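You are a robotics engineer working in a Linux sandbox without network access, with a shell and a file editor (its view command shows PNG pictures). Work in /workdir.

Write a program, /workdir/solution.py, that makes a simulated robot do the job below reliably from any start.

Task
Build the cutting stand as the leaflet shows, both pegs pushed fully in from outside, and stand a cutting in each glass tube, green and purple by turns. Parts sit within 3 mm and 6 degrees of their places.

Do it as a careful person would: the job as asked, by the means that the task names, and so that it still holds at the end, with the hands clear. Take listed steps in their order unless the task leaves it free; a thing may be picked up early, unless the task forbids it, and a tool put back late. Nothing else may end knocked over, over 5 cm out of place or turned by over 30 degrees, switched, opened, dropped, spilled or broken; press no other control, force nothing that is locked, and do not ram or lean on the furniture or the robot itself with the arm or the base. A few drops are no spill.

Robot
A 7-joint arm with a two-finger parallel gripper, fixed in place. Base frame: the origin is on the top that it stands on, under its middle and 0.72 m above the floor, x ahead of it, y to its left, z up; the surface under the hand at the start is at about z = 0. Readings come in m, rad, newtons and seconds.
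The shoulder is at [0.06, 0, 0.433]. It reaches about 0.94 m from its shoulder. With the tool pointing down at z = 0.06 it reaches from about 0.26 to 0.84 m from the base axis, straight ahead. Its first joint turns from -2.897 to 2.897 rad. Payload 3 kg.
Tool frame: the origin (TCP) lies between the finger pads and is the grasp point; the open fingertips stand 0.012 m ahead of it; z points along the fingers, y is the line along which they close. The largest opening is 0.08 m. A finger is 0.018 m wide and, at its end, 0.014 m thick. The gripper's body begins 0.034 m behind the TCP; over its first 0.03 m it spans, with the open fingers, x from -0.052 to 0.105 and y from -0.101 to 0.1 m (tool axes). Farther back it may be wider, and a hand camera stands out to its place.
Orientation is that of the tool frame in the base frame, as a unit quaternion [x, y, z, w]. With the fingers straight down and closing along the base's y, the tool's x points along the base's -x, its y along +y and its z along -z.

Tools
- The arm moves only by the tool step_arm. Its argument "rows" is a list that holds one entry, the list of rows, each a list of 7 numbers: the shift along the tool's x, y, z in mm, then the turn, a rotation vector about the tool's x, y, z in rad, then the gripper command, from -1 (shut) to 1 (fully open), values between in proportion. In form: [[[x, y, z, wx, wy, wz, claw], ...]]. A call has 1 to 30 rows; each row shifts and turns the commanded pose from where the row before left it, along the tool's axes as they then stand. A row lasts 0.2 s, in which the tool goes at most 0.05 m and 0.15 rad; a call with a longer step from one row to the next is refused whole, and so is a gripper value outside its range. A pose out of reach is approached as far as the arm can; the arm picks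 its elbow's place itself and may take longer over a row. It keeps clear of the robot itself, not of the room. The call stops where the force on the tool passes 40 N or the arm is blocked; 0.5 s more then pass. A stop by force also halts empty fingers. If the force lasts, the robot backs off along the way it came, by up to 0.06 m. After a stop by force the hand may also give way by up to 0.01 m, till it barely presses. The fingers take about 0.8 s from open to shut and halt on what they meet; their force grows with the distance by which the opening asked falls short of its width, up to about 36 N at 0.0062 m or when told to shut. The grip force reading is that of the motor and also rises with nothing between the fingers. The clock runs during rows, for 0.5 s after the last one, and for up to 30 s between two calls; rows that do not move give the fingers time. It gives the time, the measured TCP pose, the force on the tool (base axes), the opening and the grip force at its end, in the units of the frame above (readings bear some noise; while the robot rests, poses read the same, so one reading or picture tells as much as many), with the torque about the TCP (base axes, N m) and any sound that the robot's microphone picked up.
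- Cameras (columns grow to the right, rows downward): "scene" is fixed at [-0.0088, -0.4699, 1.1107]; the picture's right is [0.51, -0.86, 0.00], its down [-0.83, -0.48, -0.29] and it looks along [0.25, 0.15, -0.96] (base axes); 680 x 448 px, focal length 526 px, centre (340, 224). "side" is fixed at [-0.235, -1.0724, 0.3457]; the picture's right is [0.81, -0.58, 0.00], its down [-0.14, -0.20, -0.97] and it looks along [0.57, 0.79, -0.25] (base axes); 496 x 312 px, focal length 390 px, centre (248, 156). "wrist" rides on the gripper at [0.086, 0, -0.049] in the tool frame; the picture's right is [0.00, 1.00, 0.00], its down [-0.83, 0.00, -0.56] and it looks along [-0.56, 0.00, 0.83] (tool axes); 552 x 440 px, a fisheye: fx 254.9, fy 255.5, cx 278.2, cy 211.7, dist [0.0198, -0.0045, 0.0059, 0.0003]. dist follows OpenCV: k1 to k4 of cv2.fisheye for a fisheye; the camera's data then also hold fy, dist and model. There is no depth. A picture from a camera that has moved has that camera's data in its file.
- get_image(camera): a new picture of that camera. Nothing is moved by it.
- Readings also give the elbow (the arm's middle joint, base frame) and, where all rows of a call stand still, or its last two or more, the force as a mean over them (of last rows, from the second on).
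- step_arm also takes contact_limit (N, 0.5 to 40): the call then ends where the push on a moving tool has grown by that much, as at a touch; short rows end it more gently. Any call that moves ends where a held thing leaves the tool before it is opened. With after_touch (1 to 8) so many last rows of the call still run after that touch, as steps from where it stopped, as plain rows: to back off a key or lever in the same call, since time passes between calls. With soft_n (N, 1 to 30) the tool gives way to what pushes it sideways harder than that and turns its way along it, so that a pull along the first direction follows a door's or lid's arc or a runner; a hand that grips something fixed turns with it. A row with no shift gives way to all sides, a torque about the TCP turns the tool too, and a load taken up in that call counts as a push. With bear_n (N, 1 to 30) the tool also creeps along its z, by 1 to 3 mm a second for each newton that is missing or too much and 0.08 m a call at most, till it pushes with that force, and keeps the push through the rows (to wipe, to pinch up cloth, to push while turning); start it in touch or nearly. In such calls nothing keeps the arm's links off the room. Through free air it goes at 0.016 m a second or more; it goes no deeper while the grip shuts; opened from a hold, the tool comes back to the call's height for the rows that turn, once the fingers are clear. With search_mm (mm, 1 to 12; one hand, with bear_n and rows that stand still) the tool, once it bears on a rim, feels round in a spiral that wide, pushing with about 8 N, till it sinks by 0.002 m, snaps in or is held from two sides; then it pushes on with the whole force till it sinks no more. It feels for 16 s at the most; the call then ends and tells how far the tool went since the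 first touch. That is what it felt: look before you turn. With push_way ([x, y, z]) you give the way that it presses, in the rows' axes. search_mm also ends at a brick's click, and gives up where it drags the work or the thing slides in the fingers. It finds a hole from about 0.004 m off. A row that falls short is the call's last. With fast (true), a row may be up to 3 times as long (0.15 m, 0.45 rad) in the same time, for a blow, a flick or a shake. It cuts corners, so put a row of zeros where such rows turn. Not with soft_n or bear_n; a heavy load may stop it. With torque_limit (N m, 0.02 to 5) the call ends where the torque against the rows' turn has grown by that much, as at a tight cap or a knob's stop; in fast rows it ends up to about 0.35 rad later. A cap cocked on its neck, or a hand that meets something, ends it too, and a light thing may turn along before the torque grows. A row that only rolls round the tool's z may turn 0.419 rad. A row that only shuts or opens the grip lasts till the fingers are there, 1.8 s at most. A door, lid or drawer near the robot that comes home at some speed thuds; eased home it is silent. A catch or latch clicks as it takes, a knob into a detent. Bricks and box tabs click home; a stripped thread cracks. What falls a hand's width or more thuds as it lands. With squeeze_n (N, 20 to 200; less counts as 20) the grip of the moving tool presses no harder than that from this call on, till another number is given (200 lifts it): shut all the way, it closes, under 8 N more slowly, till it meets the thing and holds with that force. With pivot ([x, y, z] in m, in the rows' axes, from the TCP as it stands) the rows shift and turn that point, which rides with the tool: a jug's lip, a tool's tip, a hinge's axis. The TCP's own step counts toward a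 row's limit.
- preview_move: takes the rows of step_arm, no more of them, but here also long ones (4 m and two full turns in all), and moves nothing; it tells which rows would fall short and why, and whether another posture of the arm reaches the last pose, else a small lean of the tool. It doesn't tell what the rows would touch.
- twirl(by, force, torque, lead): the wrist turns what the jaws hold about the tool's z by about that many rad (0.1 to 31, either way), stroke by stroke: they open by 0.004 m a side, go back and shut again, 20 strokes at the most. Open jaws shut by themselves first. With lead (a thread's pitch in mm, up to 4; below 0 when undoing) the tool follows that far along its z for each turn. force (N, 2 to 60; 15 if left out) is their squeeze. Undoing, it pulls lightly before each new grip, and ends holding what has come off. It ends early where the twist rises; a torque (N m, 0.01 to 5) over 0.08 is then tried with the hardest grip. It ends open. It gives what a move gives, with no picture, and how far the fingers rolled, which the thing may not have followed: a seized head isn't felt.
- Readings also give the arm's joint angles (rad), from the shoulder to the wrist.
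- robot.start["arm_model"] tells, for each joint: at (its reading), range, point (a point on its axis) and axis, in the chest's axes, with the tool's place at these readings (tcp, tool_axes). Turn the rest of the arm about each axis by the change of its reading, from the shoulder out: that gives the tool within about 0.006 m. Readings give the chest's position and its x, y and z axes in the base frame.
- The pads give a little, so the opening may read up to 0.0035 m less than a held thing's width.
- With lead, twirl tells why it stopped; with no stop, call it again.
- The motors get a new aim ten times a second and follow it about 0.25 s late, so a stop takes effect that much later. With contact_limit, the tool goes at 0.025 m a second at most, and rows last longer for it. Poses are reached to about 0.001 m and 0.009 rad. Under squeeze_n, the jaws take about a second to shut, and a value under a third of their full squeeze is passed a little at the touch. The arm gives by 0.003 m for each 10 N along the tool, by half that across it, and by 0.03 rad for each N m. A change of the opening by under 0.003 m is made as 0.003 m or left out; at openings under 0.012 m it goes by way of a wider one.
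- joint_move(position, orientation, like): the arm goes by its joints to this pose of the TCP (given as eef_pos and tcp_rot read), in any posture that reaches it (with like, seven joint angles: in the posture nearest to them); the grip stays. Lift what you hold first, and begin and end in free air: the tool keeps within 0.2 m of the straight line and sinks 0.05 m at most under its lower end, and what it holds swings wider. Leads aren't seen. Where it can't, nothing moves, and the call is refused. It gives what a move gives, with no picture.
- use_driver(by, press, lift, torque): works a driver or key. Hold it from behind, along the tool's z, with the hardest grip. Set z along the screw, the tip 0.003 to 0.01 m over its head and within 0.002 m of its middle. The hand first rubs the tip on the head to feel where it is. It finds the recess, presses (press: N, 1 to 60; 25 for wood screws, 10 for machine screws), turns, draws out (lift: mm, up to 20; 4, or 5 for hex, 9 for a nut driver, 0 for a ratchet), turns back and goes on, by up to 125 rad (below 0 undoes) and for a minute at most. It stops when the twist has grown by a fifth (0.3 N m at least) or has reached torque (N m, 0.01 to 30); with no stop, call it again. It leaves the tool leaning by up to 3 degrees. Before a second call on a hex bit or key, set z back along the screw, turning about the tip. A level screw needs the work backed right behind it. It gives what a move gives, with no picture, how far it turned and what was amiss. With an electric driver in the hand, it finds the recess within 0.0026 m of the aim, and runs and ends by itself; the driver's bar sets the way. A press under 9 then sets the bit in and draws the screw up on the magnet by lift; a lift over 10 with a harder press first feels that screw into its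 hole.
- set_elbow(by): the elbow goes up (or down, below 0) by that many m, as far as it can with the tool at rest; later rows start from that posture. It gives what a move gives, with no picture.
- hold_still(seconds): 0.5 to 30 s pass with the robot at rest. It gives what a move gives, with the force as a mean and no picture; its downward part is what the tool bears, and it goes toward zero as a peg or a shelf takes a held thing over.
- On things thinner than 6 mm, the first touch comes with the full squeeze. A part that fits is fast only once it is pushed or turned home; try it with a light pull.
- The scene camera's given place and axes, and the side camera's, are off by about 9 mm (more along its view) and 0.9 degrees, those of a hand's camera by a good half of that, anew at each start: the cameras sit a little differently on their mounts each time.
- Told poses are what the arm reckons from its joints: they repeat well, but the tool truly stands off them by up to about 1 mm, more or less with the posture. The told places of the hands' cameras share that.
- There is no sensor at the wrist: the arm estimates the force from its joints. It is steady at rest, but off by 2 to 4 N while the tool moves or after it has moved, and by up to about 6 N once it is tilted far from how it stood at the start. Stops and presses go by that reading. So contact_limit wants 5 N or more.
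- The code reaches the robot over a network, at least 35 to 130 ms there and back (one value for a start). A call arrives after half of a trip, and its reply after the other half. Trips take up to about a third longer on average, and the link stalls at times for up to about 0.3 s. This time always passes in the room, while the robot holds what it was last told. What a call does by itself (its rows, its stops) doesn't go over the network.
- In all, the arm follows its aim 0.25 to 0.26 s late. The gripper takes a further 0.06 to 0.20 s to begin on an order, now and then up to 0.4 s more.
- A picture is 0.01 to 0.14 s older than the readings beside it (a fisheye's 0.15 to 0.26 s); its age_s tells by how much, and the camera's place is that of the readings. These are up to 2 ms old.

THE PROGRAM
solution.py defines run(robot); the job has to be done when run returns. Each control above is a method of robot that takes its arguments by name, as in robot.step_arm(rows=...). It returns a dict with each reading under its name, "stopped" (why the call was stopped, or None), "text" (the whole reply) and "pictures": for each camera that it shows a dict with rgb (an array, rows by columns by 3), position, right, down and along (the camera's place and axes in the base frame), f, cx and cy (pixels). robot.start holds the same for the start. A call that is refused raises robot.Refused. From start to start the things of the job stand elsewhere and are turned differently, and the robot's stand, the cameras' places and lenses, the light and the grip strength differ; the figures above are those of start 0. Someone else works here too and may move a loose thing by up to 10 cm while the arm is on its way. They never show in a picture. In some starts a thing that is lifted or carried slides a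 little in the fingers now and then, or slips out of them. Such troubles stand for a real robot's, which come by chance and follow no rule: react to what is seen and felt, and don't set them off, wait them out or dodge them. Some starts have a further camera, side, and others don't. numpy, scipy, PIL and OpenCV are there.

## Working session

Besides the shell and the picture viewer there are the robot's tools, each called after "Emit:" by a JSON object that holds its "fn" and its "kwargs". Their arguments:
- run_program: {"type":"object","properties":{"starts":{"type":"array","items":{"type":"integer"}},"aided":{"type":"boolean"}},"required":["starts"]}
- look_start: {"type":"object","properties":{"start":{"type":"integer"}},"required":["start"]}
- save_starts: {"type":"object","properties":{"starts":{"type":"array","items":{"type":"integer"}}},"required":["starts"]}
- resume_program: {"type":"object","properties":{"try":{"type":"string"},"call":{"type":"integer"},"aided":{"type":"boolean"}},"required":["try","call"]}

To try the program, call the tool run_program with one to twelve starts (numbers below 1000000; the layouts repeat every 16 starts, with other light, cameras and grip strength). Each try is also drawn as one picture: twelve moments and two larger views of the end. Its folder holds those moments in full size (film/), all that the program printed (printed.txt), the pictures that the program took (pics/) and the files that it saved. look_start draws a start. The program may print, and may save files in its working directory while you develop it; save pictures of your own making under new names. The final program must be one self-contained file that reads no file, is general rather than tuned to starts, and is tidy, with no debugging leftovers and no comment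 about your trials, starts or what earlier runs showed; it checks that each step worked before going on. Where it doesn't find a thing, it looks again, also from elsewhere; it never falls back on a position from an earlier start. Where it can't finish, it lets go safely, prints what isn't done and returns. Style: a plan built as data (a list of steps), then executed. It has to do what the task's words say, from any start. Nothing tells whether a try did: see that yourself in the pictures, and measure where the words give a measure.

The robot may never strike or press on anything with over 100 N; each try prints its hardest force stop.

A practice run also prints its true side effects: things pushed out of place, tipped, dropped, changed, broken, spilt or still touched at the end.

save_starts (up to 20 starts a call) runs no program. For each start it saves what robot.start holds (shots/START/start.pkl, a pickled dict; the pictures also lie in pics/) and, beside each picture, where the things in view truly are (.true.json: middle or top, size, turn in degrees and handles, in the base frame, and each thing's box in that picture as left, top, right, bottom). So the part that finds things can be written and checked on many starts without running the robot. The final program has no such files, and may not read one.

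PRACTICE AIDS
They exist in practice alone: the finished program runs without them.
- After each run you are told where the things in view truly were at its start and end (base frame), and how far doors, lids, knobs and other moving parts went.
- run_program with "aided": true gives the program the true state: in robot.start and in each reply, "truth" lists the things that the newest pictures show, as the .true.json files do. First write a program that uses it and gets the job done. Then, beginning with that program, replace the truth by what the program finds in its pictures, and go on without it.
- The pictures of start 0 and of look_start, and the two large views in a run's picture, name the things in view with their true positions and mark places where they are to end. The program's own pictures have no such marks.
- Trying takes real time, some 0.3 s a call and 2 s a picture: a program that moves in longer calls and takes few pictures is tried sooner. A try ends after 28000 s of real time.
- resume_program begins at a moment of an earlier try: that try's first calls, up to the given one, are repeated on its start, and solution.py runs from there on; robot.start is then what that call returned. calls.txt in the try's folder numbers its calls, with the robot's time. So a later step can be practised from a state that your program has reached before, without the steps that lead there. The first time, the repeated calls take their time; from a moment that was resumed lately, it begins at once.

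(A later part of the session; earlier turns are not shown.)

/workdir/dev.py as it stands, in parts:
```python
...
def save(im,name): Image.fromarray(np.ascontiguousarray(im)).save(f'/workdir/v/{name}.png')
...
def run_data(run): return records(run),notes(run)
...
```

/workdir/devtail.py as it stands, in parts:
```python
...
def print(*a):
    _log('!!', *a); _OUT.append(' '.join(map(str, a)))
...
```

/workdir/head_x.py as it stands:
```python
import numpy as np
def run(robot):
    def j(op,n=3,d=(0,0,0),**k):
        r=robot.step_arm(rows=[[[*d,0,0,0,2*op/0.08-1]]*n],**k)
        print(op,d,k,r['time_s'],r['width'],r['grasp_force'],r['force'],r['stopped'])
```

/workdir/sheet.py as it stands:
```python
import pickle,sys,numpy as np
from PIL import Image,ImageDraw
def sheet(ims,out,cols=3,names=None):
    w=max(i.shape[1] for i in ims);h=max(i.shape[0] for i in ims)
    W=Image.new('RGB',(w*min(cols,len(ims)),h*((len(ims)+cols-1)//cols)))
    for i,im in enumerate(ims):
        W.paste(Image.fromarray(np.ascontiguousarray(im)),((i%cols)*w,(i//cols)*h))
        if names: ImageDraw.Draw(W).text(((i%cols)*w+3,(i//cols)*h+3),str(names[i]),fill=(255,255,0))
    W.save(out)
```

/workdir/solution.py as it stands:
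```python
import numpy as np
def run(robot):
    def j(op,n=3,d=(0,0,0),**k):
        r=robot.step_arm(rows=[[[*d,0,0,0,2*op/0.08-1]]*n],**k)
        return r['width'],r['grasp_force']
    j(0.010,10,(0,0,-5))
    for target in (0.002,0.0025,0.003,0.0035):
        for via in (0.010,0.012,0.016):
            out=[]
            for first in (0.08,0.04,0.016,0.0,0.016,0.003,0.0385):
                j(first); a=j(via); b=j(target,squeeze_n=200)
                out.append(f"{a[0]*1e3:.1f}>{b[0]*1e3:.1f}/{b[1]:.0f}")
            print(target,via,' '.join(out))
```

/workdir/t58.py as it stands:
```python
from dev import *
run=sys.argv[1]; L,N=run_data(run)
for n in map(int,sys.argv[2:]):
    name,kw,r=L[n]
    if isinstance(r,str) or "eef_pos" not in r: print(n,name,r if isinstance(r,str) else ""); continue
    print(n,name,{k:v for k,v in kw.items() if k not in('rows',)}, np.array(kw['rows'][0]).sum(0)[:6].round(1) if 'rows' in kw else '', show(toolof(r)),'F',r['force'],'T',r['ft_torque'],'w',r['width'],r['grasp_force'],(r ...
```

Emit:
{"fn": "resume_program", "kwargs": {"try": "035_start3014", "call": 425}}

```text
start 3014: the program ran to its end; ended at 1080 s after 253 calls; force stops 0; side effects: none; picture: runs/039_start3014/film.png
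truly, at the start (base frame, m): cutting stand base middle [0.314, 0.353, 0.011], turned 82.0 degrees; stand end middle [0.196, 0.102, 0.067], turned 94.0 degrees; cross peg middle [0.392, 0.113, 0.015], turned -57.0 degrees; stand end middle [0.275, 0.107, 0.067], turned 94.0 degrees; cross peg middle [0.347, 0.11, 0.015], turned -57.0 degrees; lower rail middle [0.286, 0.017, 0.02], turned -176.0 degrees; top rail middle [0.291, -0.07, 0.02], turned -176.0 degrees; glass tube middle [0.338, 0.603, 0.066], turned 91.0 degrees; mint cutting middle [0.192, 0.564, 0.013], turned 66.0 degrees; glass tube middle [0.337, 0.653, 0.066], turned 91.0 degrees; inch plant cutting middle [0.269, 0.783, 0.012], turned -165.0 degrees; glass tube middle [0.336, 0.703, 0.066], turned 91.0 degrees; mint cutting middle [0.071, 0.669, 0.013], turned -105.0 degrees; glass tube middle [0.335, 0.753, 0.066], turned 91.0 degrees; inch plant cutting middle [0.131, 0.83, 0.008], turned -52.0 degrees; glass tube middle [0.334, 0.803, 0.066], turned 91.0 degrees
truly, at the end (base frame, m): cutting stand base middle [0.316, 0.376, 0.011], turned 82.0 degrees; stand end middle [0.299, 0.259, 0.063], turned 82.0 degrees; cross peg middle [0.298, 0.257, 0.106], turned -100.0 degrees; stand end middle [0.332, 0.493, 0.063], turned 82.0 degrees; cross peg middle [0.332, 0.495, 0.106], turned -84.0 degrees; lower rail middle [0.315, 0.376, 0.051], turned -98.0 degrees; top rail middle [0.315, 0.376, 0.093], turned -98.0 degrees; glass tube middle [0.32, 0.415, 0.075], turned 142.0 degrees; mint cutting middle [0.192, 0.564, 0.013], turned 66.0 degrees; glass tube middle [0.327, 0.455, 0.075], turned 67.0 degrees; inch plant cutting middle [0.269, 0.783, 0.012], turned -165.0 degrees; glass tube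 middle [0.316, 0.376, 0.075], turned -173.0 degrees; glass tube middle [0.309, 0.336, 0.075], turned 127.0 degrees; inch plant cutting middle [0.131, 0.83, 0.008], turned -52.0 degrees; glass tube middle [0.304, 0.296, 0.075], turned 96.0 degrees; mint cutting middle [0.332, 0.454, 0.102], turned -66.0 degrees
0.002 0.01 10.4>3.1/0 10.1>2.0/0 9.7>1.6/0 10.1>2.0/0 10.1>2.0/0 10.1>2.0/0 10.1>2.0/0
0.002 0.012 11.5>1.3/0 12.2>2.3/0 12.4>2.9/0 12.1>2.0/0 12.1>2.0/0 12.1>2.0/0 12.1>2.0/0
0.002 0.016 16.2>2.5/0 16.6>2.9/0 15.8>1.8/0 16.0>2.0/0 16.0>2.0/0 16.0>2.0/0 16.0>2.0/0
0.0025 0.01 10.4>3.1/0 10.1>2.0/0 9.7>1.6/0 10.1>2.0/0 10.1>2.0/0 10.1>2.0/0 10.1>2.0/0
0.0025 0.012 11.9>2.0/0 11.9>1.6/0 11.7>3.4/0 12.1>2.0/0 12.1>2.0/0 12.1>2.0/0 12.1>2.0/0
0.0025 0.016 15.8>2.0/0 15.8>1.6/0 15.7>3.4/0 16.0>2.0/0 16.0>2.0/0 16.0>2.0/0 16.0>2.0/0
0.003 0.01 9.2>2.3/0 10.4>2.9/0 9.7>3.4/0 10.1>2.0/0 10.1>2.0/0 10.1>2.0/0 10.1>2.0/0
0.003 0.012 11.5>3.1/0 12.1>2.2/0 12.1>2.2/0 12.1>2.0/0 12.1>2.0/0 12.1>2.0/0 12.1>2.0/0
0.003 0.016 16.2>2.5/0 16.6>3.1/0 16.0>2.0/0 16.0>2.0/0 16.0>2.0/0 16.0>2.0/0 16.0>2.0/0
0.0035 0.01 10.4>3.1/0 10.1>4.0/0 9.7>3.8/0 10.1>4.0/0 10.1>4.0/0 10.1>4.0/0 10.1>4.0/0
0.0035 0.012 11.7>3.4/0 12.4>2.9/0 11.9>3.8/0 12.1>4.0/0 12.1>4.0/0 12.1>4.0/0 12.1>4.0/0
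0.0035 0.016 16.4>2.9/0 15.8>3.8/0 15.8>3.4/0 16.0>4.0/0 16.0>4.0/0 16.0>4.0/0 16.0>4.0/0
```

```bash
cd /workdir && cat > t70.py <<'E'
from dev import *
import os
rows=[]
for run in sorted(glob.glob('runs/03[015]_*')+glob.glob('runs/02[6-9]_*')):
    run=os.path.basename(run)
    try: L,N=run_data(run)
    except Exception as e: continue
    keys=sorted(L) if isinstance(L,dict) else range(len(L))
    prev=None
    for n in keys:
        if L[n] is None: continue
        name,kw,r=L[n]
        if isinstance(r,str) or 'width' not in r: continue
        if name=='step_arm' and kw.get('squeeze_n')==200 and abs(kw['rows'][0][0][6]+0.95)<1e-6:
            rows.append((prev*1e3,r['width']*1e3,r['grasp_force'],bool(r.get('stopped')),run,n))
        prev=r['width']
import collections
d=collections.defaultdict(list)
for p,w,f,s,run,n in rows: d[round(p,1)].append(f"{w:.1f}/{f:.0f}{'*'*s}")
for k in sorted(d): print(k,len(d[k]),' '.join(d[k][:22]))
E
./py t70.py
```

```text
9.1 2 3.5/12 3.4/7
9.2 2 3.7/10 3.8/9
9.3 1 2.7/1
9.4 5 4.0/7 3.6/5 3.6/8 3.4/7 2.2/41*
9.5 4 4.2/9 3.9/9 4.0/12 4.0/9
9.6 4 3.9/7 3.9/9 3.6/8 3.9/10
9.7 2 3.9/6 3.7/8
9.8 3 3.6/5 4.3/11 3.8/7
9.9 11 3.9/7 3.6/8 3.6/7 4.1/6 4.1/7 4.1/7 3.8/9 3.8/9 3.8/8 4.5/9 3.9/8
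10.0 8 2.0/0 3.4/8 3.2/8 4.3/5 4.3/6 4.1/6 3.6/10 3.4/8
10.1 9 3.2/8 4.0/7 3.5/6 3.5/6 3.8/6 3.6/11 3.6/6 3.6/13 3.4/7
10.2 1 3.7/10
10.3 1 4.3/5
10.4 2 3.5/9 2.2/0
10.5 2 3.5/8 3.8/10
14.7 1 4.2/8
14.8 1 3.6/8
15.0 1 3.8/8
15.1 3 3.9/7 3.8/8 3.6/8
15.2 2 3.9/9 4.0/10
15.3 1 3.9/9
15.4 4 3.8/12 4.2/11 3.5/10 3.8/8
15.5 11 3.6/10 3.6/8 4.3/10 4.1/10 3.8/11 3.8/10 4.1/11 3.6/9 3.8/9 4.2/10 3.6/12
15.6 11 3.9/8 4.4/8 3.7/8 3.7/7 4.1/6 4.1/6 3.9/8 3.8/9 4.2/10 3.3/10 3.5/10
15.7 26 3.2/10 3.5/10 3.5/9 3.8/11 4.2/7 3.8/8 4.2/9 3.7/8 3.9/8 3.6/8 4.1/9 4.1/12 4.1/11 4.2/10 3.8/10 4.2/9 3.8/7 3.5/10 3.5/11 4.2/7 4.0/11 3.6/13
15.8 19 3.6/7 3.3/6 4.0/7 3.9/7 4.3/9 4.0/10 3.6/9 3.6/10 4.0/8 3.8/7 4.2/7 4.1/9 4.1/10 4.0/9 4.0/9 4.0/9 3.7/7 3.7/9 3.7/10
15.9 14 3.9/8 3.9/7 3.6/8 3.9/8 4.1/11 3.8/10 3.8/10 4.4/7 3.8/7 3.8/8 4.2/9 3.9/9 3.7/10 3.6/9
16.0 29 4.3/8 3.9/8 4.2/9 4.0/8 4.1/7 3.7/7 4.1/6 4.1/8 3.7/6 4.1/6 3.4/6 4.1/5 3.7/6 3.9/5 4.2/7 3.6/8 4.0/6 3.8/9 4.0/5 4.0/5 4.5/6 3.8/8
16.1 22 3.2/9 3.5/8 4.2/6 3.6/8 2.1/0 3.9/8 3.6/7 4.1/7 3.9/6 4.6/6 3.9/6 3.8/9 4.0/6 4.1/8 4.1/5 4.2/7 4.6/6 3.8/6 3.9/10 3.6/8 3.6/9 3.8/8
16.2 14 4.3/6 3.9/9 3.6/8 3.8/10 3.9/6 3.9/7 3.9/8 3.9/8 3.8/8 4.0/6 3.5/13 3.6/11 3.7/9 3.7/13
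16.3 3 3.1/6 4.0/8 4.0/4
16.4 13 3.5/8 3.9/6 3.9/6 3.6/8 3.9/10 3.9/8 3.9/7 3.6/8 3.8/8 3.6/9 2.9/4* 3.4/7 3.6/10
16.5 9 3.6/10 3.8/12 3.7/7 4.2/7 3.6/8 3.8/8 3.5/8 3.8/10 3.5/10
16.6 4 3.6/5 4.0/7 3.5/8 3.6/7
17.0 1 3.8/10
```

```bash
cd /workdir && cat head_x.py > solution.py; cat >> solution.py <<'E'
    j(0.002,1,squeeze_n=200)
    r=robot.hold_still(seconds=1); print(r['width'],r['grasp_force'])
    j(0.002,1)
    j(0.002,1)
    j(0.002,3)
    j(0.002,10,(0,0,-4))
E
```

```text
(no output)
```

Emit:
{"fn": "resume_program", "kwargs": {"try": "035_start3014", "call": 425}}

```text
start 3014: the program ran to its end; ended at 723 s after 6 calls; force stops 0; side effects: cs cutting3 broken; cs cutting3 is still touched; picture: runs/040_start3014/film.png
truly, at the start (base frame, m): cutting stand base middle [0.314, 0.353, 0.011], turned 82.0 degrees; stand end middle [0.196, 0.102, 0.067], turned 94.0 degrees; cross peg middle [0.392, 0.113, 0.015], turned -57.0 degrees; stand end middle [0.275, 0.107, 0.067], turned 94.0 degrees; cross peg middle [0.347, 0.11, 0.015], turned -57.0 degrees; lower rail middle [0.286, 0.017, 0.02], turned -176.0 degrees; top rail middle [0.291, -0.07, 0.02], turned -176.0 degrees; glass tube middle [0.338, 0.603, 0.066], turned 91.0 degrees; mint cutting middle [0.192, 0.564, 0.013], turned 66.0 degrees; glass tube middle [0.337, 0.653, 0.066], turned 91.0 degrees; inch plant cutting middle [0.269, 0.783, 0.012], turned -165.0 degrees; glass tube middle [0.336, 0.703, 0.066], turned 91.0 degrees; mint cutting middle [0.071, 0.669, 0.013], turned -105.0 degrees; glass tube middle [0.335, 0.753, 0.066], turned 91.0 degrees; inch plant cutting middle [0.131, 0.83, 0.008], turned -52.0 degrees; glass tube middle [0.334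, 0.803, 0.066], turned 91.0 degrees
truly, at the end (base frame, m): cutting stand base middle [0.316, 0.376, 0.011], turned 82.0 degrees; stand end middle [0.299, 0.259, 0.063], turned 82.0 degrees; cross peg middle [0.298, 0.257, 0.106], turned -100.0 degrees; stand end middle [0.332, 0.493, 0.063], turned 82.0 degrees; cross peg middle [0.332, 0.495, 0.106], turned -84.0 degrees; lower rail middle [0.315, 0.376, 0.051], turned -98.0 degrees; top rail middle [0.315, 0.376, 0.093], turned -98.0 degrees; glass tube middle [0.32, 0.415, 0.075], turned 142.0 degrees; mint cutting middle [0.192, 0.564, 0.013], turned 66.0 degrees; glass tube middle [0.327, 0.455, 0.075], turned 67.0 degrees; inch plant cutting middle [0.269, 0.783, 0.012], turned -165.0 degrees; glass tube middle [0.316, 0.376, 0.075], turned -173.0 degrees; mint cutting middle [0.071, 0.669, 0.013], turned -105.0 degrees; glass tube middle [0.309, 0.336, 0.075], turned 127.0 degrees; inch plant cutting middle [0.128, 0.811, 0.043], turned -57.0 degrees; glass tube middle [0.304, 0.296, 0.075], turned 96.0 degrees
0.002 (0, 0, 0) {'squeeze_n': 200} 716.4 0.0022 39.9 [-0.5, 0.4, 2.8] None
0.0016 38.7
0.002 (0, 0, 0) {} 718.4 0.0016 38.6 [-0.9, -0.4, 1.2] stopped in row 1: the held thing left the tool; the commanded pose is now the measured one
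0.002 (0, 0, 0) {} 719.2 0.0014 38.2 [-0.9, -0.4, 1.2] None
0.002 (0, 0, 0) {} 720.4 0.0014 37.9 [-0.8, -0.4, 1.3] None
0.002 (0, 0, -4) {} 722.9 0.0014 37.1 [-0.6, -0.6, 0.8] None
```

```bash
cd /workdir && cat head_x.py > solution.py; cat >> solution.py <<'E'
    j(0.010,10,(0,0,-5))
    j(0.002,1,squeeze_n=200)
    r=robot.hold_still(seconds=1); print(r['width'],r['grasp_force'])
    j(0.002,1)
E
./py t58.py 035_start3014 400 401 402 403 404 405 406 407 408 409 411 412 414 415 416 418 419 | cut -c1-200; ./py - <<'E'
from dev import *
L,N=run_data('035_start3014')
for n in range(385,428):
    name,kw,r=L[n]
    if name=='step_arm': print(n,[round((x[6]+1)*40,2) for x in kw['rows'][0]][:2],r['width'],r['grasp_force'],kw.get('squeeze_n'))
E
```

```text
400 get_image 
401 step_arm {'contact_limit': 7} [63.   0.  34.2  0.   0.   0. ] [324.8  460.   150.3  179.79  61.38 105.09] F [-1.2, -2.4, -1.9] T [0.06, -0.23, 0.42] w 0.0038 12.8 
402 step_arm {} [0. 0. 0. 0. 0. 0.] [324.8  460.   150.3  179.79  61.38 105.09] F [-1.3, -2.5, -1.9] T [0.06, -0.23, 0.41] w 0.0157 0.1 
403 step_arm {'contact_limit': 10} [ 28.3   8.5 -52.2   0.    0.    0. ] [317.7  519.6  149.6  179.85  61.4  105.03] F [-1.8, -1.9, -1.9] T [0.04, -0.34, 0.32] w 0.0157 0.0 
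404 joint_move {'position': [0.33287693218200903, 0.5047633629088052, 0.33338020123218626], 'like': [0.914639237109399, 0.7835712022413837, 0.429992690521369, 1.2430418619624937, -0.5288093935408718, 
405 joint_move {'position': [0.35666967047623, 0.4971208278460839, 0.23360866859288268], 'like': [0.9801665923993662, 0.7352545503415908, 0.10963171010912794, 1.4723498658815861, -0.15122342835636005,
406 step_arm {} [0. 0. 0. 0. 0. 0.] [356.9  497.   233.7  162.14 -32.62 -79.53] F [-1.0, -0.4, -0.8] T [-0.01, -0.01, 0.13] w 0.0157 0.1 
407 get_image 
408 joint_move {'position': [0.25140836576485637, 0.4846082159037295, 0.1896587116004192], 'like': [1.1953520899363193, 0.5186596965971877, 0.19360666560105405, 2.042044606227248, -0.8145732438061373,
409 step_arm {} [0. 0. 0. 0. 0. 0.] [ 251.7   485.    189.7  -140.03   12.3  -142.32] F [-0.8, -1.8, 0.5] T [0.33, -0.14, 0.32] w 0.0157 0.1 
411 joint_move {'position': [0.15878759159158853, 0.7957984648439056, 0.12104328746055379], 'like': [1.222565932299243, 1.1624163580837719, 0.25853944780031934, 1.1752468548675403, 0.5297543734134909,
412 step_arm {} [0. 0. 0. 0. 0. 0.] [ 158.6   795.8   121.   -179.69  -34.03  135.68] F [-0.1, -0.2, 0.5] T [0.02, -0.05, 0.09] w 0.0157 0.1 
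414 joint_move {'position': [0.16822350956095045, 0.7740132173827411, 0.24921864125958576], 'like': [1.2813006211962437, 0.7788974593502476, 0.16992875545908898, 1.5441952958705547, 0.2644985354623181
415 joint_move {'position': [0.1478267881637785, 0.7487482036148952, 0.0983963404368228], 'like': [1.344010966382116, 1.0380677683412143, 0.11760836063235564, 1.6162245810506997, -0.03591720073408311,
416 step_arm {} [0. 0. 0. 0. 0. 0.] [ 147.9   748.7    98.4  -153.09   20.05  -34.41] F [0.7, -0.3, 2.1] T [-0.05, 0.22, 0.24] w 0.0157 0.0 
418 step_arm {} [0. 0. 0. 0. 0. 0.] [ 147.9   748.7    98.2  -153.09   20.05  -34.41] F [0.8, -0.3, 2.0] T [-0.04, 0.22, 0.24] w 0.0094 0.0 
419 joint_move {'position': [0.07458518514424997, 0.7471675411417963, 0.28794614099946986], 'like': [0.974847545248273, 0.7420291460570756, 0.6572026803253009, 1.6658345958227694, -0.6803425240466909,
385 [16.0] 0.016 0.1 None
387 [16.0, 16.0] 0.016 0.1 None
388 [16.0, 16.0] 0.016 0.1 None
389 [2.0, 2.0] 0.0038 12.0 200
390 [2.0, 2.0] 0.0038 12.5 None
391 [2.0, 2.0] 0.0038 12.8 None
394 [2.0] 0.0038 12.8 None
396 [2.0, 2.0] 0.0038 12.4 None
397 [2.0, 2.0] 0.0038 12.6 None
399 [2.0, 2.0] 0.0038 12.5 None
401 [2.0, 2.0] 0.0038 12.8 None
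402 [16.0, 16.0] 0.0157 0.1 None
403 [16.0, 16.0] 0.0157 0.0 None
406 [16.0] 0.0157 0.1 None
409 [16.0] 0.0157 0.1 None
412 [16.0] 0.0157 0.1 None
416 [16.0] 0.0157 0.0 None
418 [10.0, 10.0] 0.0094 0.0 None
422 [10.0] 0.0094 0.1 None
424 [10.0, 10.0] 0.0094 0.0 None
425 [10.0, 10.0] 0.0094 0.1 None
426 [2.0, 2.0] 0.0022 40.6 200
427 [10.0, 10.0] 0.0101 0.1 None
```

Emit:
{"fn": "resume_program", "kwargs": {"try": "035_start3014", "call": 425}}

```text
start 3014: the program ran to its end; ended at 721 s after 4 calls; force stops 0; side effects: none; picture: runs/041_start3014/film.png
truly, at the start (base frame, m): cutting stand base middle [0.314, 0.353, 0.011], turned 82.0 degrees; stand end middle [0.196, 0.102, 0.067], turned 94.0 degrees; cross peg middle [0.392, 0.113, 0.015], turned -57.0 degrees; stand end middle [0.275, 0.107, 0.067], turned 94.0 degrees; cross peg middle [0.347, 0.11, 0.015], turned -57.0 degrees; lower rail middle [0.286, 0.017, 0.02], turned -176.0 degrees; top rail middle [0.291, -0.07, 0.02], turned -176.0 degrees; glass tube middle [0.338, 0.603, 0.066], turned 91.0 degrees; mint cutting middle [0.192, 0.564, 0.013], turned 66.0 degrees; glass tube middle [0.337, 0.653, 0.066], turned 91.0 degrees; inch plant cutting middle [0.269, 0.783, 0.012], turned -165.0 degrees; glass tube middle [0.336, 0.703, 0.066], turned 91.0 degrees; mint cutting middle [0.071, 0.669, 0.013], turned -105.0 degrees; glass tube middle [0.335, 0.753, 0.066], turned 91.0 degrees; inch plant cutting middle [0.131, 0.83, 0.008], turned -52.0 degrees; glass tube middle [0.334, 0.803, 0.066], turned 91.0 degrees
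truly, at the end (base frame, m): cutting stand base middle [0.316, 0.376, 0.011], turned 82.0 degrees; stand end middle [0.299, 0.259, 0.063], turned 82.0 degrees; cross peg middle [0.298, 0.257, 0.106], turned -100.0 degrees; stand end middle [0.332, 0.493, 0.063], turned 82.0 degrees; cross peg middle [0.332, 0.495, 0.106], turned -84.0 degrees; lower rail middle [0.315, 0.376, 0.051], turned -98.0 degrees; top rail middle [0.315, 0.376, 0.093], turned -98.0 degrees; glass tube middle [0.32, 0.415, 0.075], turned 142.0 degrees; mint cutting middle [0.192, 0.564, 0.013], turned 66.0 degrees; glass tube middle [0.327, 0.455, 0.075], turned 67.0 degrees; inch plant cutting middle [0.269, 0.783, 0.012], turned -165.0 degrees; glass tube middle [0.316, 0.376, 0.075], turned -173.0 degrees; mint cutting middle [0.071, 0.669, 0.013], turned -105.0 degrees; glass tube middle [0.309, 0.336, 0.075], turned 127.0 degrees; inch plant cutting middle [0.131, 0.83, 0.008], turned -52.0 degrees; glass tube middle [0.304, 0.296, 0.075], turned 96.0 degrees
0.01 (0, 0, -5) {} 717.4 0.0094 0.0 [-0.1, -0.6, 1.0] None
0.002 (0, 0, 0) {'squeeze_n': 200} 718.8 0.0027 0.1 [-0.2, -0.6, 1.1] None
0.0027 0.0
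0.002 (0, 0, 0) {} 721.1 0.0027 0.0 [-0.1, -0.6, 1.1] None
```

```bash
cd /workdir && cat > solution.py <<'E'
import numpy as np
def run(robot):
    def j(op,n=3,d=(0,0,0),**k):
        r=robot.step_arm(rows=[[[*d,0,0,0,2*op/0.08-1]]*n],**k)
        return r['width'],r['grasp_force']
    rng=np.random.default_rng(0)
    j(0.010,3,(0,0,-15))
    for target in (0.002,0.003):
        for via in (0.010,0.016):
            out=[]
            for k in range(22):
                first=0.0 if k<2 else rng.uniform(0.013,0.04)
                j(first,1); j(via,1)
                a=j(via,3,(0,0,15))
                b=j(target,1,squeeze_n=200)
                j(0.012,1)
                j(0.012,3,(0,0,-15))
                out.append(f"{a[0]*1e3:.1f}>{b[0]*1e3:.1f}/{b[1]:.0f}")
            print(target,via,' '.join(out))
E
```

```text
(no output)
```

Emit:
{"fn": "resume_program", "kwargs": {"try": "035_start3014", "call": 425}}

```text
start 3014: the program ran to its end; ended at 1306 s after 529 calls; force stops 0; side effects: cs cutting3 broken; picture: runs/042_start3014/film.png
truly, at the start (base frame, m): cutting stand base middle [0.314, 0.353, 0.011], turned 82.0 degrees; stand end middle [0.196, 0.102, 0.067], turned 94.0 degrees; cross peg middle [0.392, 0.113, 0.015], turned -57.0 degrees; stand end middle [0.275, 0.107, 0.067], turned 94.0 degrees; cross peg middle [0.347, 0.11, 0.015], turned -57.0 degrees; lower rail middle [0.286, 0.017, 0.02], turned -176.0 degrees; top rail middle [0.291, -0.07, 0.02], turned -176.0 degrees; glass tube middle [0.338, 0.603, 0.066], turned 91.0 degrees; mint cutting middle [0.192, 0.564, 0.013], turned 66.0 degrees; glass tube middle [0.337, 0.653, 0.066], turned 91.0 degrees; inch plant cutting middle [0.269, 0.783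, 0.012], turned -165.0 degrees; glass tube middle [0.336, 0.703, 0.066], turned 91.0 degrees; mint cutting middle [0.071, 0.669, 0.013], turned -105.0 degrees; glass tube middle [0.335, 0.753, 0.066], turned 91.0 degrees; inch plant cutting middle [0.131, 0.83, 0.008], turned -52.0 degrees; glass tube middle [0.334, 0.803, 0.066], turned 91.0 degrees
truly, at the end (base frame, m): cutting stand base middle [0.316, 0.376, 0.011], turned 82.0 degrees; stand end middle [0.299, 0.259, 0.063], turned 82.0 degrees; cross peg middle [0.298, 0.257, 0.106], turned -100.0 degrees; stand end middle [0.332, 0.493, 0.063], turned 82.0 degrees; cross peg middle [0.332, 0.495, 0.106], turned -84.0 degrees; lower rail middle [0.315, 0.376, 0.051], turned -98.0 degrees; top rail middle [0.315, 0.376, 0.093], turned -98.0 degrees; glass tube middle [0.32, 0.415, 0.075], turned 142.0 degrees; mint cutting middle [0.193, 0.565, 0.013], turned 65.0 degrees; glass tube middle [0.327, 0.455, 0.075], turned 67.0 degrees; inch plant cutting middle [0.269, 0.783, 0.012], turned -165.0 degrees; glass tube middle [0.316, 0.376, 0.075], turned -173.0 degrees; glass tube middle [0.309, 0.336, 0.075], turned 127.0 degrees; inch plant cutting middle [0.132, 0.831, 0.008], turned -54.0 degrees; glass tube middle [0.304, 0.296, 0.075], turned 96.0 degrees; mint cutting middle [0.332, 0.454, 0.102], turned -66.0 degrees
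0.002 0.01 10.1>2.7/43 10.1>2.5/42 9.2>3.4/7 10.4>2.2/40 10.1>2.9/2 10.4>2.2/43 10.1>3.4/6 10.4>3.1/4 10.3>3.2/4 10.3>2.0/43 9.7>3.1/6 10.1>2.7/3 9.7>3.1/6 10.3>2.7/4 9.7>3.1/7 10.1>2.7/3 9.9>3.1/5 10.1>3.1/4 10.1>1.8/43 9.5>3.1/5 10.1>3.1/5 10.1>2.7/4
0.002 0.016 16.0>3.1/5 16.0>3.1/5 16.0>2.3/2 16.7>3.1/6 16.0>3.1/5 16.0>2.9/3 15.8>3.1/5 16.0>3.1/5 16.0>2.9/3 15.8>3.1/5 16.0>1.4/43 16.4>2.5/4 15.7>3.1/8 16.0>3.1/4 17.1>1.4/43 16.4>2.5/2 15.7>2.9/6 15.8>2.9/6 15.8>2.9/4 15.8>3.1/5 15.8>3.1/5 16.0>3.1/4
0.003 0.01 10.1>3.1/4 10.1>3.1/4 10.1>3.1/4 9.9>4.0/0 9.7>3.8/0 9.7>2.9/3 9.7>2.9/3 9.7>2.9/2 9.7>2.9/3 9.7>2.9/2 9.7>2.9/3 9.7>2.9/3 9.7>2.9/3 9.5>3.4/1 10.4>3.2/2 10.3>3.2/3 10.3>3.1/3 10.1>3.1/4 10.1>3.1/4 10.1>3.1/4 10.1>4.0/0 9.9>3.8/0
0.003 0.016 16.0>3.1/4 16.0>3.1/5 16.0>3.1/4 15.1>3.1/4 14.9>3.1/4 16.0>4.0/0 16.0>4.0/0 15.8>3.8/0 15.8>3.8/0 15.7>2.9/3 15.8>2.9/4 15.8>4.0/0 15.8>3.8/0 15.8>3.1/4 16.0>3.1/4 16.0>3.1/3 16.0>4.0/0 15.8>3.8/0 15.8>2.0/43 15.7>2.9/3 15.8>3.8/0 15.8>3.1/2
```

```bash
cd /workdir && ls runs/036_start3014/pics runs/037_start3014/pics | tail; python - <<'E'
from PIL import Image
import glob
ims=[Image.open(sorted(glob.glob(f'/workdir/runs/{r}_start3014/pics/*wrist.png'))[-1]).crop((176,40,400,340)).resize((672,900),Image.BICUBIC) for r in ('036','037')]
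o=Image.new('RGB',(1344,900))
for i,im in enumerate(ims): o.paste(im,(672*i,0))
o.save('/workdir/v/x.png')
E
```

```text
runs/036_start3014/pics:
476_wrist.json
476_wrist.png

runs/037_start3014/pics:
478_wrist.json
478_wrist.png
```

View /workdir/v/x.png

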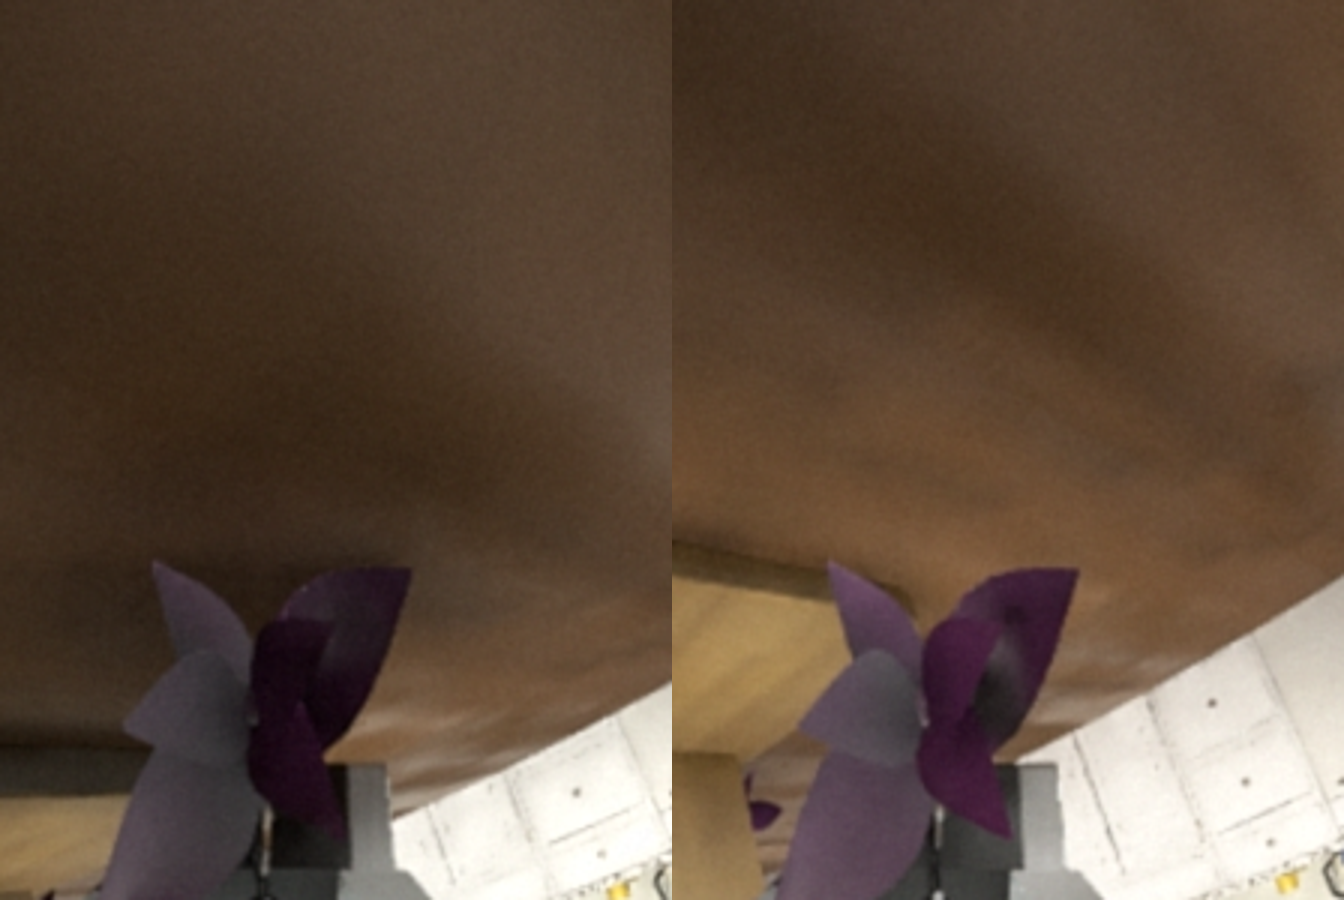

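```bash
cd /workdir && cat > solution.py <<'E'
import numpy as np
from scipy.spatial.transform import Rotation
def run(robot):
    R=Rotation.from_quat(robot.start['tcp_rot']).as_matrix()
    def j(op,n=3,d=(0,0,0),**k):
        d=(np.array(d)@R/n).tolist()
        r=robot.step_arm(rows=[[[*d,0,0,0,2*op/0.08-1]]*n+([[0,0,0,0,0,0,2*op/0.08-1]]*2 if any(d) else [])],**k)
        return r['width'],r['grasp_force'],r['eef_pos'],r['force']
    rng=np.random.default_rng(0)
    along=np.array([np.cos(np.radians(128)),np.sin(np.radians(128)),-0.07])
    at=np.zeros(3)
    for a,down in ((0,2),(0,3.5),(12,3),(12,1.5),(12,0),(0,0),(0,-1)):
        to=a*along-[0,0,down]
        s=j(0.010,3,to-at); at=to
        out=[]
        for k in range(14):
            w=j(rng.uniform(0.009,0.012),1)
            b=j(0.002,1,squeeze_n=200)
            out.append(f"{w[0]*1e3:.1f}>{b[0]*1e3:.1f}/{b[1]:.0f}")
        j(0.010,1)
        print(a,down,s[2:],' '.join(out))
E
```

```text
(no output)
```

Emit:
{"fn": "resume_program", "kwargs": {"try": "035_start3014", "call": 425}}

```text
start 3014: the program ran to its end; ended at 941 s after 210 calls; force stops 0; side effects: cs cutting3 broken; picture: runs/043_start3014/film.png
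truly, at the start (base frame, m): cutting stand base middle [0.314, 0.353, 0.011], turned 82.0 degrees; stand end middle [0.196, 0.102, 0.067], turned 94.0 degrees; cross peg middle [0.392, 0.113, 0.015], turned -57.0 degrees; stand end middle [0.275, 0.107, 0.067], turned 94.0 degrees; cross peg middle [0.347, 0.11, 0.015], turned -57.0 degrees; lower rail middle [0.286, 0.017, 0.02], turned -176.0 degrees; top rail middle [0.291, -0.07, 0.02], turned -176.0 degrees; glass tube middle [0.338, 0.603, 0.066], turned 91.0 degrees; mint cutting middle [0.192, 0.564, 0.013], turned 66.0 degrees; glass tube middle [0.337, 0.653, 0.066], turned 91.0 degrees; inch plant cutting middle [0.269, 0.783, 0.012], turned -165.0 degrees; glass tube middle [0.336, 0.703, 0.066], turned 91.0 degrees; mint cutting middle [0.071, 0.669, 0.013], turned -105.0 degrees; glass tube middle [0.335, 0.753, 0.066], turned 91.0 degrees; inch plant cutting middle [0.131, 0.83, 0.008], turned -52.0 degrees; glass tube middle [0.334, 0.803, 0.066], turned 91.0 degrees
truly, at the end (base frame, m): cutting stand base middle [0.316, 0.376, 0.011], turned 82.0 degrees; stand end middle [0.299, 0.259, 0.063], turned 82.0 degrees; cross peg middle [0.298, 0.257, 0.106], turned -100.0 degrees; stand end middle [0.332, 0.493, 0.063], turned 82.0 degrees; cross peg middle [0.332, 0.495, 0.106], turned -84.0 degrees; lower rail middle [0.315, 0.376, 0.051], turned -98.0 degrees; top rail middle [0.315, 0.376, 0.093], turned -98.0 degrees; glass tube middle [0.32, 0.415, 0.075], turned 142.0 degrees; mint cutting middle [0.192, 0.563, 0.012], turned 66.0 degrees; glass tube middle [0.327, 0.455, 0.075], turned 67.0 degrees; inch plant cutting middle [0.27, 0.783, 0.012], turned -165.0 degrees; glass tube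 middle [0.316, 0.376, 0.075], turned -173.0 degrees; glass tube middle [0.309, 0.336, 0.075], turned 127.0 degrees; inch plant cutting middle [0.128, 0.832, 0.008], turned -54.0 degrees; glass tube middle [0.304, 0.296, 0.075], turned 96.0 degrees; mint cutting middle [0.332, 0.454, 0.102], turned -66.0 degrees
0 2 ([0.1119, 0.8034, 0.0229], [-1.2, -0.8, 4.0]) 11.0>2.5/42 9.4>3.2/7 8.6>3.4/10 8.8>2.7/43 11.3>3.1/9 12.1>3.2/6 10.3>2.9/10 11.2>2.0/43 11.0>3.1/6 12.1>2.9/4 11.0>3.2/5 8.5>3.1/3 11.2>2.9/3 10.1>2.5/3
0 3.5 ([0.112, 0.8034, 0.0212], [-1.0, -1.2, 1.5]) 11.5>3.2/9 10.3>1.8/43 11.9>3.1/6 11.2>1.6/43 9.4>2.0/43 9.7>2.9/7 9.9>3.1/6 10.1>1.6/43 11.7>2.9/7 11.0>3.1/5 11.0>3.1/5 10.1>1.6/44 11.7>3.1/7 12.1>3.1/5
12 3 ([0.1037, 0.813, 0.0207], [-0.7, -0.8, 0.5]) 11.2>1.6/43 11.5>3.1/7 11.0>3.2/5 10.3>2.0/43 9.2>2.5/3 11.7>3.1/7 11.0>2.9/4 9.7>2.9/5 10.8>2.9/5 11.9>2.9/5 11.9>3.1/5 9.9>2.9/5 11.0>3.1/5 9.9>3.1/5
12 1.5 ([0.1031, 0.8132, 0.0226], [-0.4, -0.6, 0.6]) 9.9>2.7/4 9.5>2.5/6 10.6>2.5/6 11.5>2.5/6 9.2>2.2/3 10.4>2.5/6 9.2>2.5/4 11.5>2.5/6 11.5>2.5/6 9.2>2.5/3 11.7>2.7/6 9.5>2.5/7 9.2>2.5/3 9.4>2.5/5
12 0 ([0.1027, 0.8131, 0.0231], [-0.5, -0.6, 0.8]) 9.4>2.7/4 11.9>2.7/4 9.4>2.7/7 9.4>2.9/4 9.5>2.5/6 9.2>2.5/4 9.4>2.9/4 10.8>2.7/5 9.5>2.7/5 10.8>2.7/5 9.4>2.7/5 11.7>2.7/6 9.4>2.7/5 9.4>2.9/4
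0 0 ([0.1102, 0.8036, 0.0239], [-0.5, -0.7, 1.7]) 10.4>3.1/9 12.1>1.6/43 10.6>2.9/7 11.9>3.1/5 10.1>2.9/4 9.7>2.7/6 10.6>2.7/6 11.7>2.7/6 11.7>2.7/6 10.6>2.7/6 11.7>2.7/6 10.6>2.5/5 10.6>2.7/6 11.5>2.7/6
0 -1 ([0.1104, 0.8041, 0.025], [-0.7, -0.9, 1.2]) 9.4>2.7/4 10.6>2.7/5 10.6>2.7/5 11.7>2.7/6 9.4>2.7/3 11.7>2.7/5 11.7>2.7/6 11.5>2.7/7 9.4>2.7/4 11.7>2.7/6 11.7>2.7/6 11.7>2.7/6 9.4>2.7/4 11.7>2.7/5
```

```bash
cd /workdir && cat > solution.py <<'E'
import numpy as np
from scipy.spatial.transform import Rotation
def run(robot):
    R=Rotation.from_quat(robot.start['tcp_rot']).as_matrix()
    def j(op,n=3,d=(0,0,0),**k):
        d=(np.array(d)@R/n).tolist()
        r=robot.step_arm(rows=[[[*d,0,0,0,2*op/0.08-1]]*n+([[0,0,0,0,0,0,2*op/0.08-1]]*2 if any(d) else [])],**k)
        return r['width'],r['grasp_force'],r['eef_pos'],r['force'],r['time_s']
    rng=np.random.default_rng(0)
    along=np.array([0.64,0.77,-0.08])
    at=np.zeros(3)
    for a,down in ((24,0),(12,0),(6,0),(0,0)):
        to=a*along-[0,0,down]
        s=j(0.010,3,to-at); at=to
        out=[]
        for k in range(20):
            w=j(rng.uniform(0.009,0.012),1)
            b=j(0.002,1,squeeze_n=200)
            out.append(f"{w[0]*1e3:.1f}>{b[0]*1e3:.1f}/{b[1]:.0f}({b[4]-w[4]:.1f})")
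        j(0.010,1)
        print(a,down,s[2:4],' '.join(out))
E
```

```text
(no output)
```

Emit:
{"fn": "resume_program", "kwargs": {"try": "035_start3014", "call": 425}}

```text
start 3014: the program ran to its end; ended at 885 s after 168 calls; force stops 0; side effects: cs cutting3 broken; picture: runs/044_start3014/film.png
truly, at the start (base frame, m): cutting stand base middle [0.314, 0.353, 0.011], turned 82.0 degrees; stand end middle [0.196, 0.102, 0.067], turned 94.0 degrees; cross peg middle [0.392, 0.113, 0.015], turned -57.0 degrees; stand end middle [0.275, 0.107, 0.067], turned 94.0 degrees; cross peg middle [0.347, 0.11, 0.015], turned -57.0 degrees; lower rail middle [0.286, 0.017, 0.02], turned -176.0 degrees; top rail middle [0.291, -0.07, 0.02], turned -176.0 degrees; glass tube middle [0.338, 0.603, 0.066], turned 91.0 degrees; mint cutting middle [0.192, 0.564, 0.013], turned 66.0 degrees; glass tube middle [0.337, 0.653, 0.066], turned 91.0 degrees; inch plant cutting middle [0.269, 0.783, 0.012], turned -165.0 degrees; glass tube middle [0.336, 0.703, 0.066], turned 91.0 degrees; mint cutting middle [0.071, 0.669, 0.013], turned -105.0 degrees; glass tube middle [0.335, 0.753, 0.066], turned 91.0 degrees; inch plant cutting middle [0.131, 0.83, 0.008], turned -52.0 degrees; glass tube middle [0.334, 0.803, 0.066], turned 91.0 degrees
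truly, at the end (base frame, m): cutting stand base middle [0.316, 0.376, 0.011], turned 82.0 degrees; stand end middle [0.299, 0.259, 0.063], turned 82.0 degrees; cross peg middle [0.298, 0.257, 0.106], turned -100.0 degrees; stand end middle [0.332, 0.493, 0.063], turned 82.0 degrees; cross peg middle [0.332, 0.495, 0.106], turned -84.0 degrees; lower rail middle [0.315, 0.376, 0.051], turned -98.0 degrees; top rail middle [0.315, 0.376, 0.093], turned -98.0 degrees; glass tube middle [0.32, 0.415, 0.075], turned 142.0 degrees; mint cutting middle [0.194, 0.57, 0.012], turned 61.0 degrees; glass tube middle [0.327, 0.455, 0.075], turned 67.0 degrees; inch plant cutting middle [0.272, 0.787, 0.012], turned -164.0 degrees; glass tube middle [0.316, 0.376, 0.075], turned -173.0 degrees; glass tube middle [0.309, 0.336, 0.075], turned 127.0 degrees; inch plant cutting middle [0.123, 0.837, 0.008], turned -55.0 degrees; glass tube middle [0.304, 0.296, 0.075], turned 96.0 degrees; mint cutting middle [0.332, 0.454, 0.102], turned -66.0 degrees
24 0 ([0.1271, 0.8223, 0.0244], [-1.8, -4.2, 7.3]) 11.0>3.8/8(0.9) 8.8>3.8/8(1.0) 9.2>2.0/43(2.0) 9.7>3.1/7(1.0) 11.0>3.2/6(1.2) 12.1>3.4/6(0.9) 10.1>1.6/43(1.3) 11.3>2.0/0(1.1) 11.0>1.6/0(1.0) 11.5>3.1/0(1.0) 10.8>1.6/0(0.9) 9.2>2.3/0(1.0) 11.2>2.3/0(1.0) 8.6>1.3/0(0.9) 11.3>2.5/0(1.0) 9.2>2.2/0(1.0) 11.2>2.2/0(1.0) 11.0>2.0/0(1.0) 10.1>2.2/0(0.9) 10.1>2.2/0(1.0)
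12 0 ([0.1208, 0.8133, 0.0245], [-0.4, 0.3, 1.4]) 10.3>2.3/0(0.9) 8.6>1.4/0(1.0) 11.3>2.9/0(1.0) 10.8>1.6/0(0.9) 10.6>1.3/0(1.0) 10.3>2.5/0(1.0) 11.5>1.1/0(0.9) 12.1>2.2/0(1.0) 11.2>2.3/0(1.1) 11.3>2.7/0(1.0) 10.6>1.4/0(0.8) 10.4>2.9/0(0.9) 9.7>1.6/0(1.0) 11.5>1.3/0(1.2) 10.3>2.5/0(0.9) 9.0>2.0/0(1.0) 11.0>2.0/0(1.1) 11.9>2.0/0(1.0) 11.9>1.6/0(1.2) 9.4>2.9/0(1.0)
6 0 ([0.1163, 0.8085, 0.0254], [0.2, 0.5, 0.3]) 9.7>1.4/0(0.9) 10.4>2.9/0(1.0) 11.0>1.6/0(1.0) 9.5>3.1/0(0.9) 9.9>2.0/0(1.0) 11.9>1.8/0(0.9) 9.5>1.1/0(1.0) 11.2>2.3/0(1.0) 8.5>3.1/0(1.3) 12.1>2.0/0(1.0) 11.0>2.0/0(1.0) 9.9>1.8/0(0.9) 11.9>1.6/0(1.0) 9.4>2.7/0(1.0) 9.4>2.5/0(0.9) 9.2>2.3/0(1.0) 10.4>2.9/0(0.9) 11.9>1.6/0(0.9) 9.4>2.5/0(1.0) 9.2>2.5/0(0.9)
0 0 ([0.1123, 0.8033, 0.0255], [0.3, 0.3, -0.2]) 10.4>2.9/0(1.0) 9.7>1.6/0(0.9) 9.4>2.9/0(1.0) 10.8>1.4/0(1.0) 9.2>2.2/0(0.9) 11.2>2.2/0(1.0) 10.3>2.3/0(1.2) 11.3>2.9/0(1.0) 9.7>1.3/0(1.0) 8.6>1.4/0(0.9) 10.4>2.9/0(1.0) 11.9>1.6/0(0.9) 10.6>1.3/0(1.0) 12.2>2.3/0(1.0) 10.3>2.7/0(1.1) 10.6>1.3/0(1.0) 11.3>2.5/0(1.0) 11.5>1.3/0(0.9) 12.2>2.5/0(1.0) 10.4>1.1/0(1.0)
```

```bash
cd /workdir && cat > solution.py <<'E'
import numpy as np
from scipy.spatial.transform import Rotation
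def run(robot):
    R=Rotation.from_quat(robot.start['tcp_rot']).as_matrix()
    def j(op,n=3,d=(0,0,0),**k):
        d=(np.array(d)@R/n).tolist()
        r=robot.step_arm(rows=[[[*d,0,0,0,2*op/0.08-1]]*n+([[0,0,0,0,0,0,2*op/0.08-1]]*2 if any(d) else [])],**k)
        return r['width'],r['grasp_force'],r['eef_pos'],r['force'],r['time_s'],r['stopped']
    rng=np.random.default_rng(0)
    at=np.zeros(3)
    for via,down in ((16,0),(10,0),(10,-1.5),(10,-3)):
        to=-np.array([0,0,down])
        s=j(via*1e-3,3,to-at); at=to
        out=[]
        for k in range(24):
            w=j((via+rng.uniform(-1,1))*1e-3,3)
            b=j(0.002,3,squeeze_n=200)
            out.append(f"{b[0]*1e3:.1f}/{b[1]:.0f}({b[4]-w[4]:.1f})"+'*'*bool(b[5]))
        j(0.010,1)
        print(via,down,s[2:4],' '.join(out))
E
```

```text
(no output)
```

Emit:
{"fn": "resume_program", "kwargs": {"try": "035_start3014", "call": 490}}

```text
start 3014: the program ran to its end; ended at 1116 s after 200 calls; force stops 0; side effects: cs cutting2 broken; cs cutting3 broken; picture: runs/045_start3014/film.png
truly, at the start (base frame, m): cutting stand base middle [0.314, 0.353, 0.011], turned 82.0 degrees; stand end middle [0.196, 0.102, 0.067], turned 94.0 degrees; cross peg middle [0.392, 0.113, 0.015], turned -57.0 degrees; stand end middle [0.275, 0.107, 0.067], turned 94.0 degrees; cross peg middle [0.347, 0.11, 0.015], turned -57.0 degrees; lower rail middle [0.286, 0.017, 0.02], turned -176.0 degrees; top rail middle [0.291, -0.07, 0.02], turned -176.0 degrees; glass tube middle [0.338, 0.603, 0.066], turned 91.0 degrees; mint cutting middle [0.192, 0.564, 0.013], turned 66.0 degrees; glass tube middle [0.337, 0.653, 0.066], turned 91.0 degrees; inch plant cutting middle [0.269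, 0.783, 0.012], turned -165.0 degrees; glass tube middle [0.336, 0.703, 0.066], turned 91.0 degrees; mint cutting middle [0.071, 0.669, 0.013], turned -105.0 degrees; glass tube middle [0.335, 0.753, 0.066], turned 91.0 degrees; inch plant cutting middle [0.131, 0.83, 0.008], turned -52.0 degrees; glass tube middle [0.334, 0.803, 0.066], turned 91.0 degrees
truly, at the end (base frame, m): cutting stand base middle [0.316, 0.376, 0.011], turned 82.0 degrees; stand end middle [0.299, 0.259, 0.063], turned 82.0 degrees; stand end middle [0.332, 0.493, 0.063], turned 82.0 degrees; cross peg middle [0.332, 0.495, 0.106], turned -84.0 degrees; lower rail middle [0.315, 0.376, 0.051], turned -98.0 degrees; top rail middle [0.315, 0.376, 0.093], turned -98.0 degrees; glass tube middle [0.32, 0.415, 0.075], turned 142.0 degrees; mint cutting middle [0.192, 0.564, 0.013], turned 66.0 degrees; glass tube middle [0.327, 0.455, 0.075], turned 67.0 degrees; inch plant cutting middle [0.269, 0.783, 0.012], turned -165.0 degrees; glass tube middle [0.316, 0.376, 0.075], turned -173.0 degrees; mint cutting middle [0.495, 0.286, 0.009], turned -78.0 degrees; glass tube middle [0.309, 0.336, 0.075], turned 127.0 degrees; inch plant cutting middle [0.131, 0.83, 0.008], turned -55.0 degrees; glass tube middle [0.304, 0.296, 0.075], turned 96.0 degrees; mint cutting middle [0.332, 0.454, 0.102], turned -66.0 degrees
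16 0 ([0.4669, 0.2677, 0.0233], [-0.6, -1.1, 1.2]) 3.4/10(1.6) 3.4/10(1.8) 3.8/11(1.4) 3.8/10(1.4) 3.8/11(1.3) 3.4/10(1.9) 3.4/7(2.2) 1.6/42(2.5)* 2.7/7(1.4) 2.7/6(1.6) 2.7/6(1.3) 2.9/6(1.4) 2.9/6(1.3) 2.9/5(1.4) 2.9/5(1.4) 2.9/4(1.3) 2.9/5(1.4) 2.9/5(1.4) 2.9/5(1.3) 2.9/6(1.4) 2.7/6(1.4) 2.9/6(1.4) 2.7/5(1.4) 2.9/5(1.3)
10 0 ([0.4667, 0.2672, 0.0245], [-0.6, -0.8, 0.5]) 2.7/7(1.4) 2.9/3(1.1)* 2.0/43(1.1)* 2.9/4(1.4) 2.9/5(1.4) 2.9/6(1.4) 3.1/6(1.3) 1.6/43(1.3)* 1.6/43(1.3)* 3.1/8(1.4) 3.6/7(1.4) 2.7/3(1.1)* 3.1/8(1.4) 3.2/6(1.4) 1.6/42(1.1)* 3.1/5(1.3) 1.4/43(1.2)* 2.9/5(1.4) 2.9/8(1.4) 3.1/7(1.3) 3.6/6(1.4) 3.2/9(1.3) 3.2/9(2.2) 12.1/0(2.5)*
10 -1.5 ([0.4658, 0.2659, 0.026], [0.0, -0.6, 1.3]) 3.1/5(1.4) 1.4/43(1.2)* 1.4/43(1.2)* 2.9/5(1.4) 2.9/6(1.6) 2.9/6(1.4) 2.7/7(1.4) 1.4/43(1.4)* 1.3/43(2.3) 2.3/5(2.1) 2.5/5(1.4) 2.5/4(1.0)* 2.3/3(1.1)* 2.5/5(1.1)* 2.3/4(1.1)* 2.3/6(1.6) 2.5/5(1.4) 2.5/5(1.5) 3.1/4(1.4) 2.9/4(1.3) 2.5/6(1.3) 2.7/4(1.4) 2.5/5(1.4) 2.3/6(1.4)
10 -3 ([0.4652, 0.2645, 0.0273], [-0.4, -0.9, 1.6]) 2.5/4(1.8) 2.3/6(1.4) 2.5/4(1.6) 2.3/2(1.1)* 2.3/6(1.4) 2.5/3(1.9) 2.7/7(1.4) 2.9/4(1.6) 2.9/5(1.4) 2.7/5(1.4) 2.5/3(1.2)* 2.7/5(1.4) 1.3/42(1.6)* 2.5/3(1.0)* 2.5/6(1.4) 2.5/4(1.6) 2.2/2(1.0)* 2.5/3(1.8) 2.5/6(1.4) 2.5/6(1.4) 2.9/3(1.3) 2.5/4(1.4) 2.5/6(1.4) 2.5/4(1.6)
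```

```bash
cd /workdir && cat > xp.py <<'E'
import numpy as np
from scipy.spatial.transform import Rotation
def run(robot):
    R=Rotation.from_quat(robot.start['tcp_rot']).as_matrix()
    def j(op,n=3,d=(0,0,0),**k):
        d=(np.array(d)@R/n).tolist()
        r=robot.step_arm(rows=[[[*d,0,0,0,2*op/0.08-1]]*n+([[0,0,0,0,0,0,2*op/0.08-1]]*2 if any(d) else [])],**k)
        return r['width'],r['grasp_force'],r['eef_pos'],r['force'],r['time_s'],r['stopped']
    rng=np.random.default_rng(1)
    out=[]
    for k in range(N):
        w,b=trial(j,rng,k)
        out.append(f"{b[0]*1e3:.1f}/{b[1]:.0f}"+'*'*bool(b[5]))
        if b[1]>25: break
    print(len(out),' '.join(out))
E
cat xp.py > solution.py; cat >> solution.py <<'E'
N=120
def trial(j,rng,k):
    w=j((rng.choice([10,16])+rng.uniform(-1,1))*1e-3,3)
    return w,j(0.003,3,squeeze_n=200)
E
```

```text
(no output)
```

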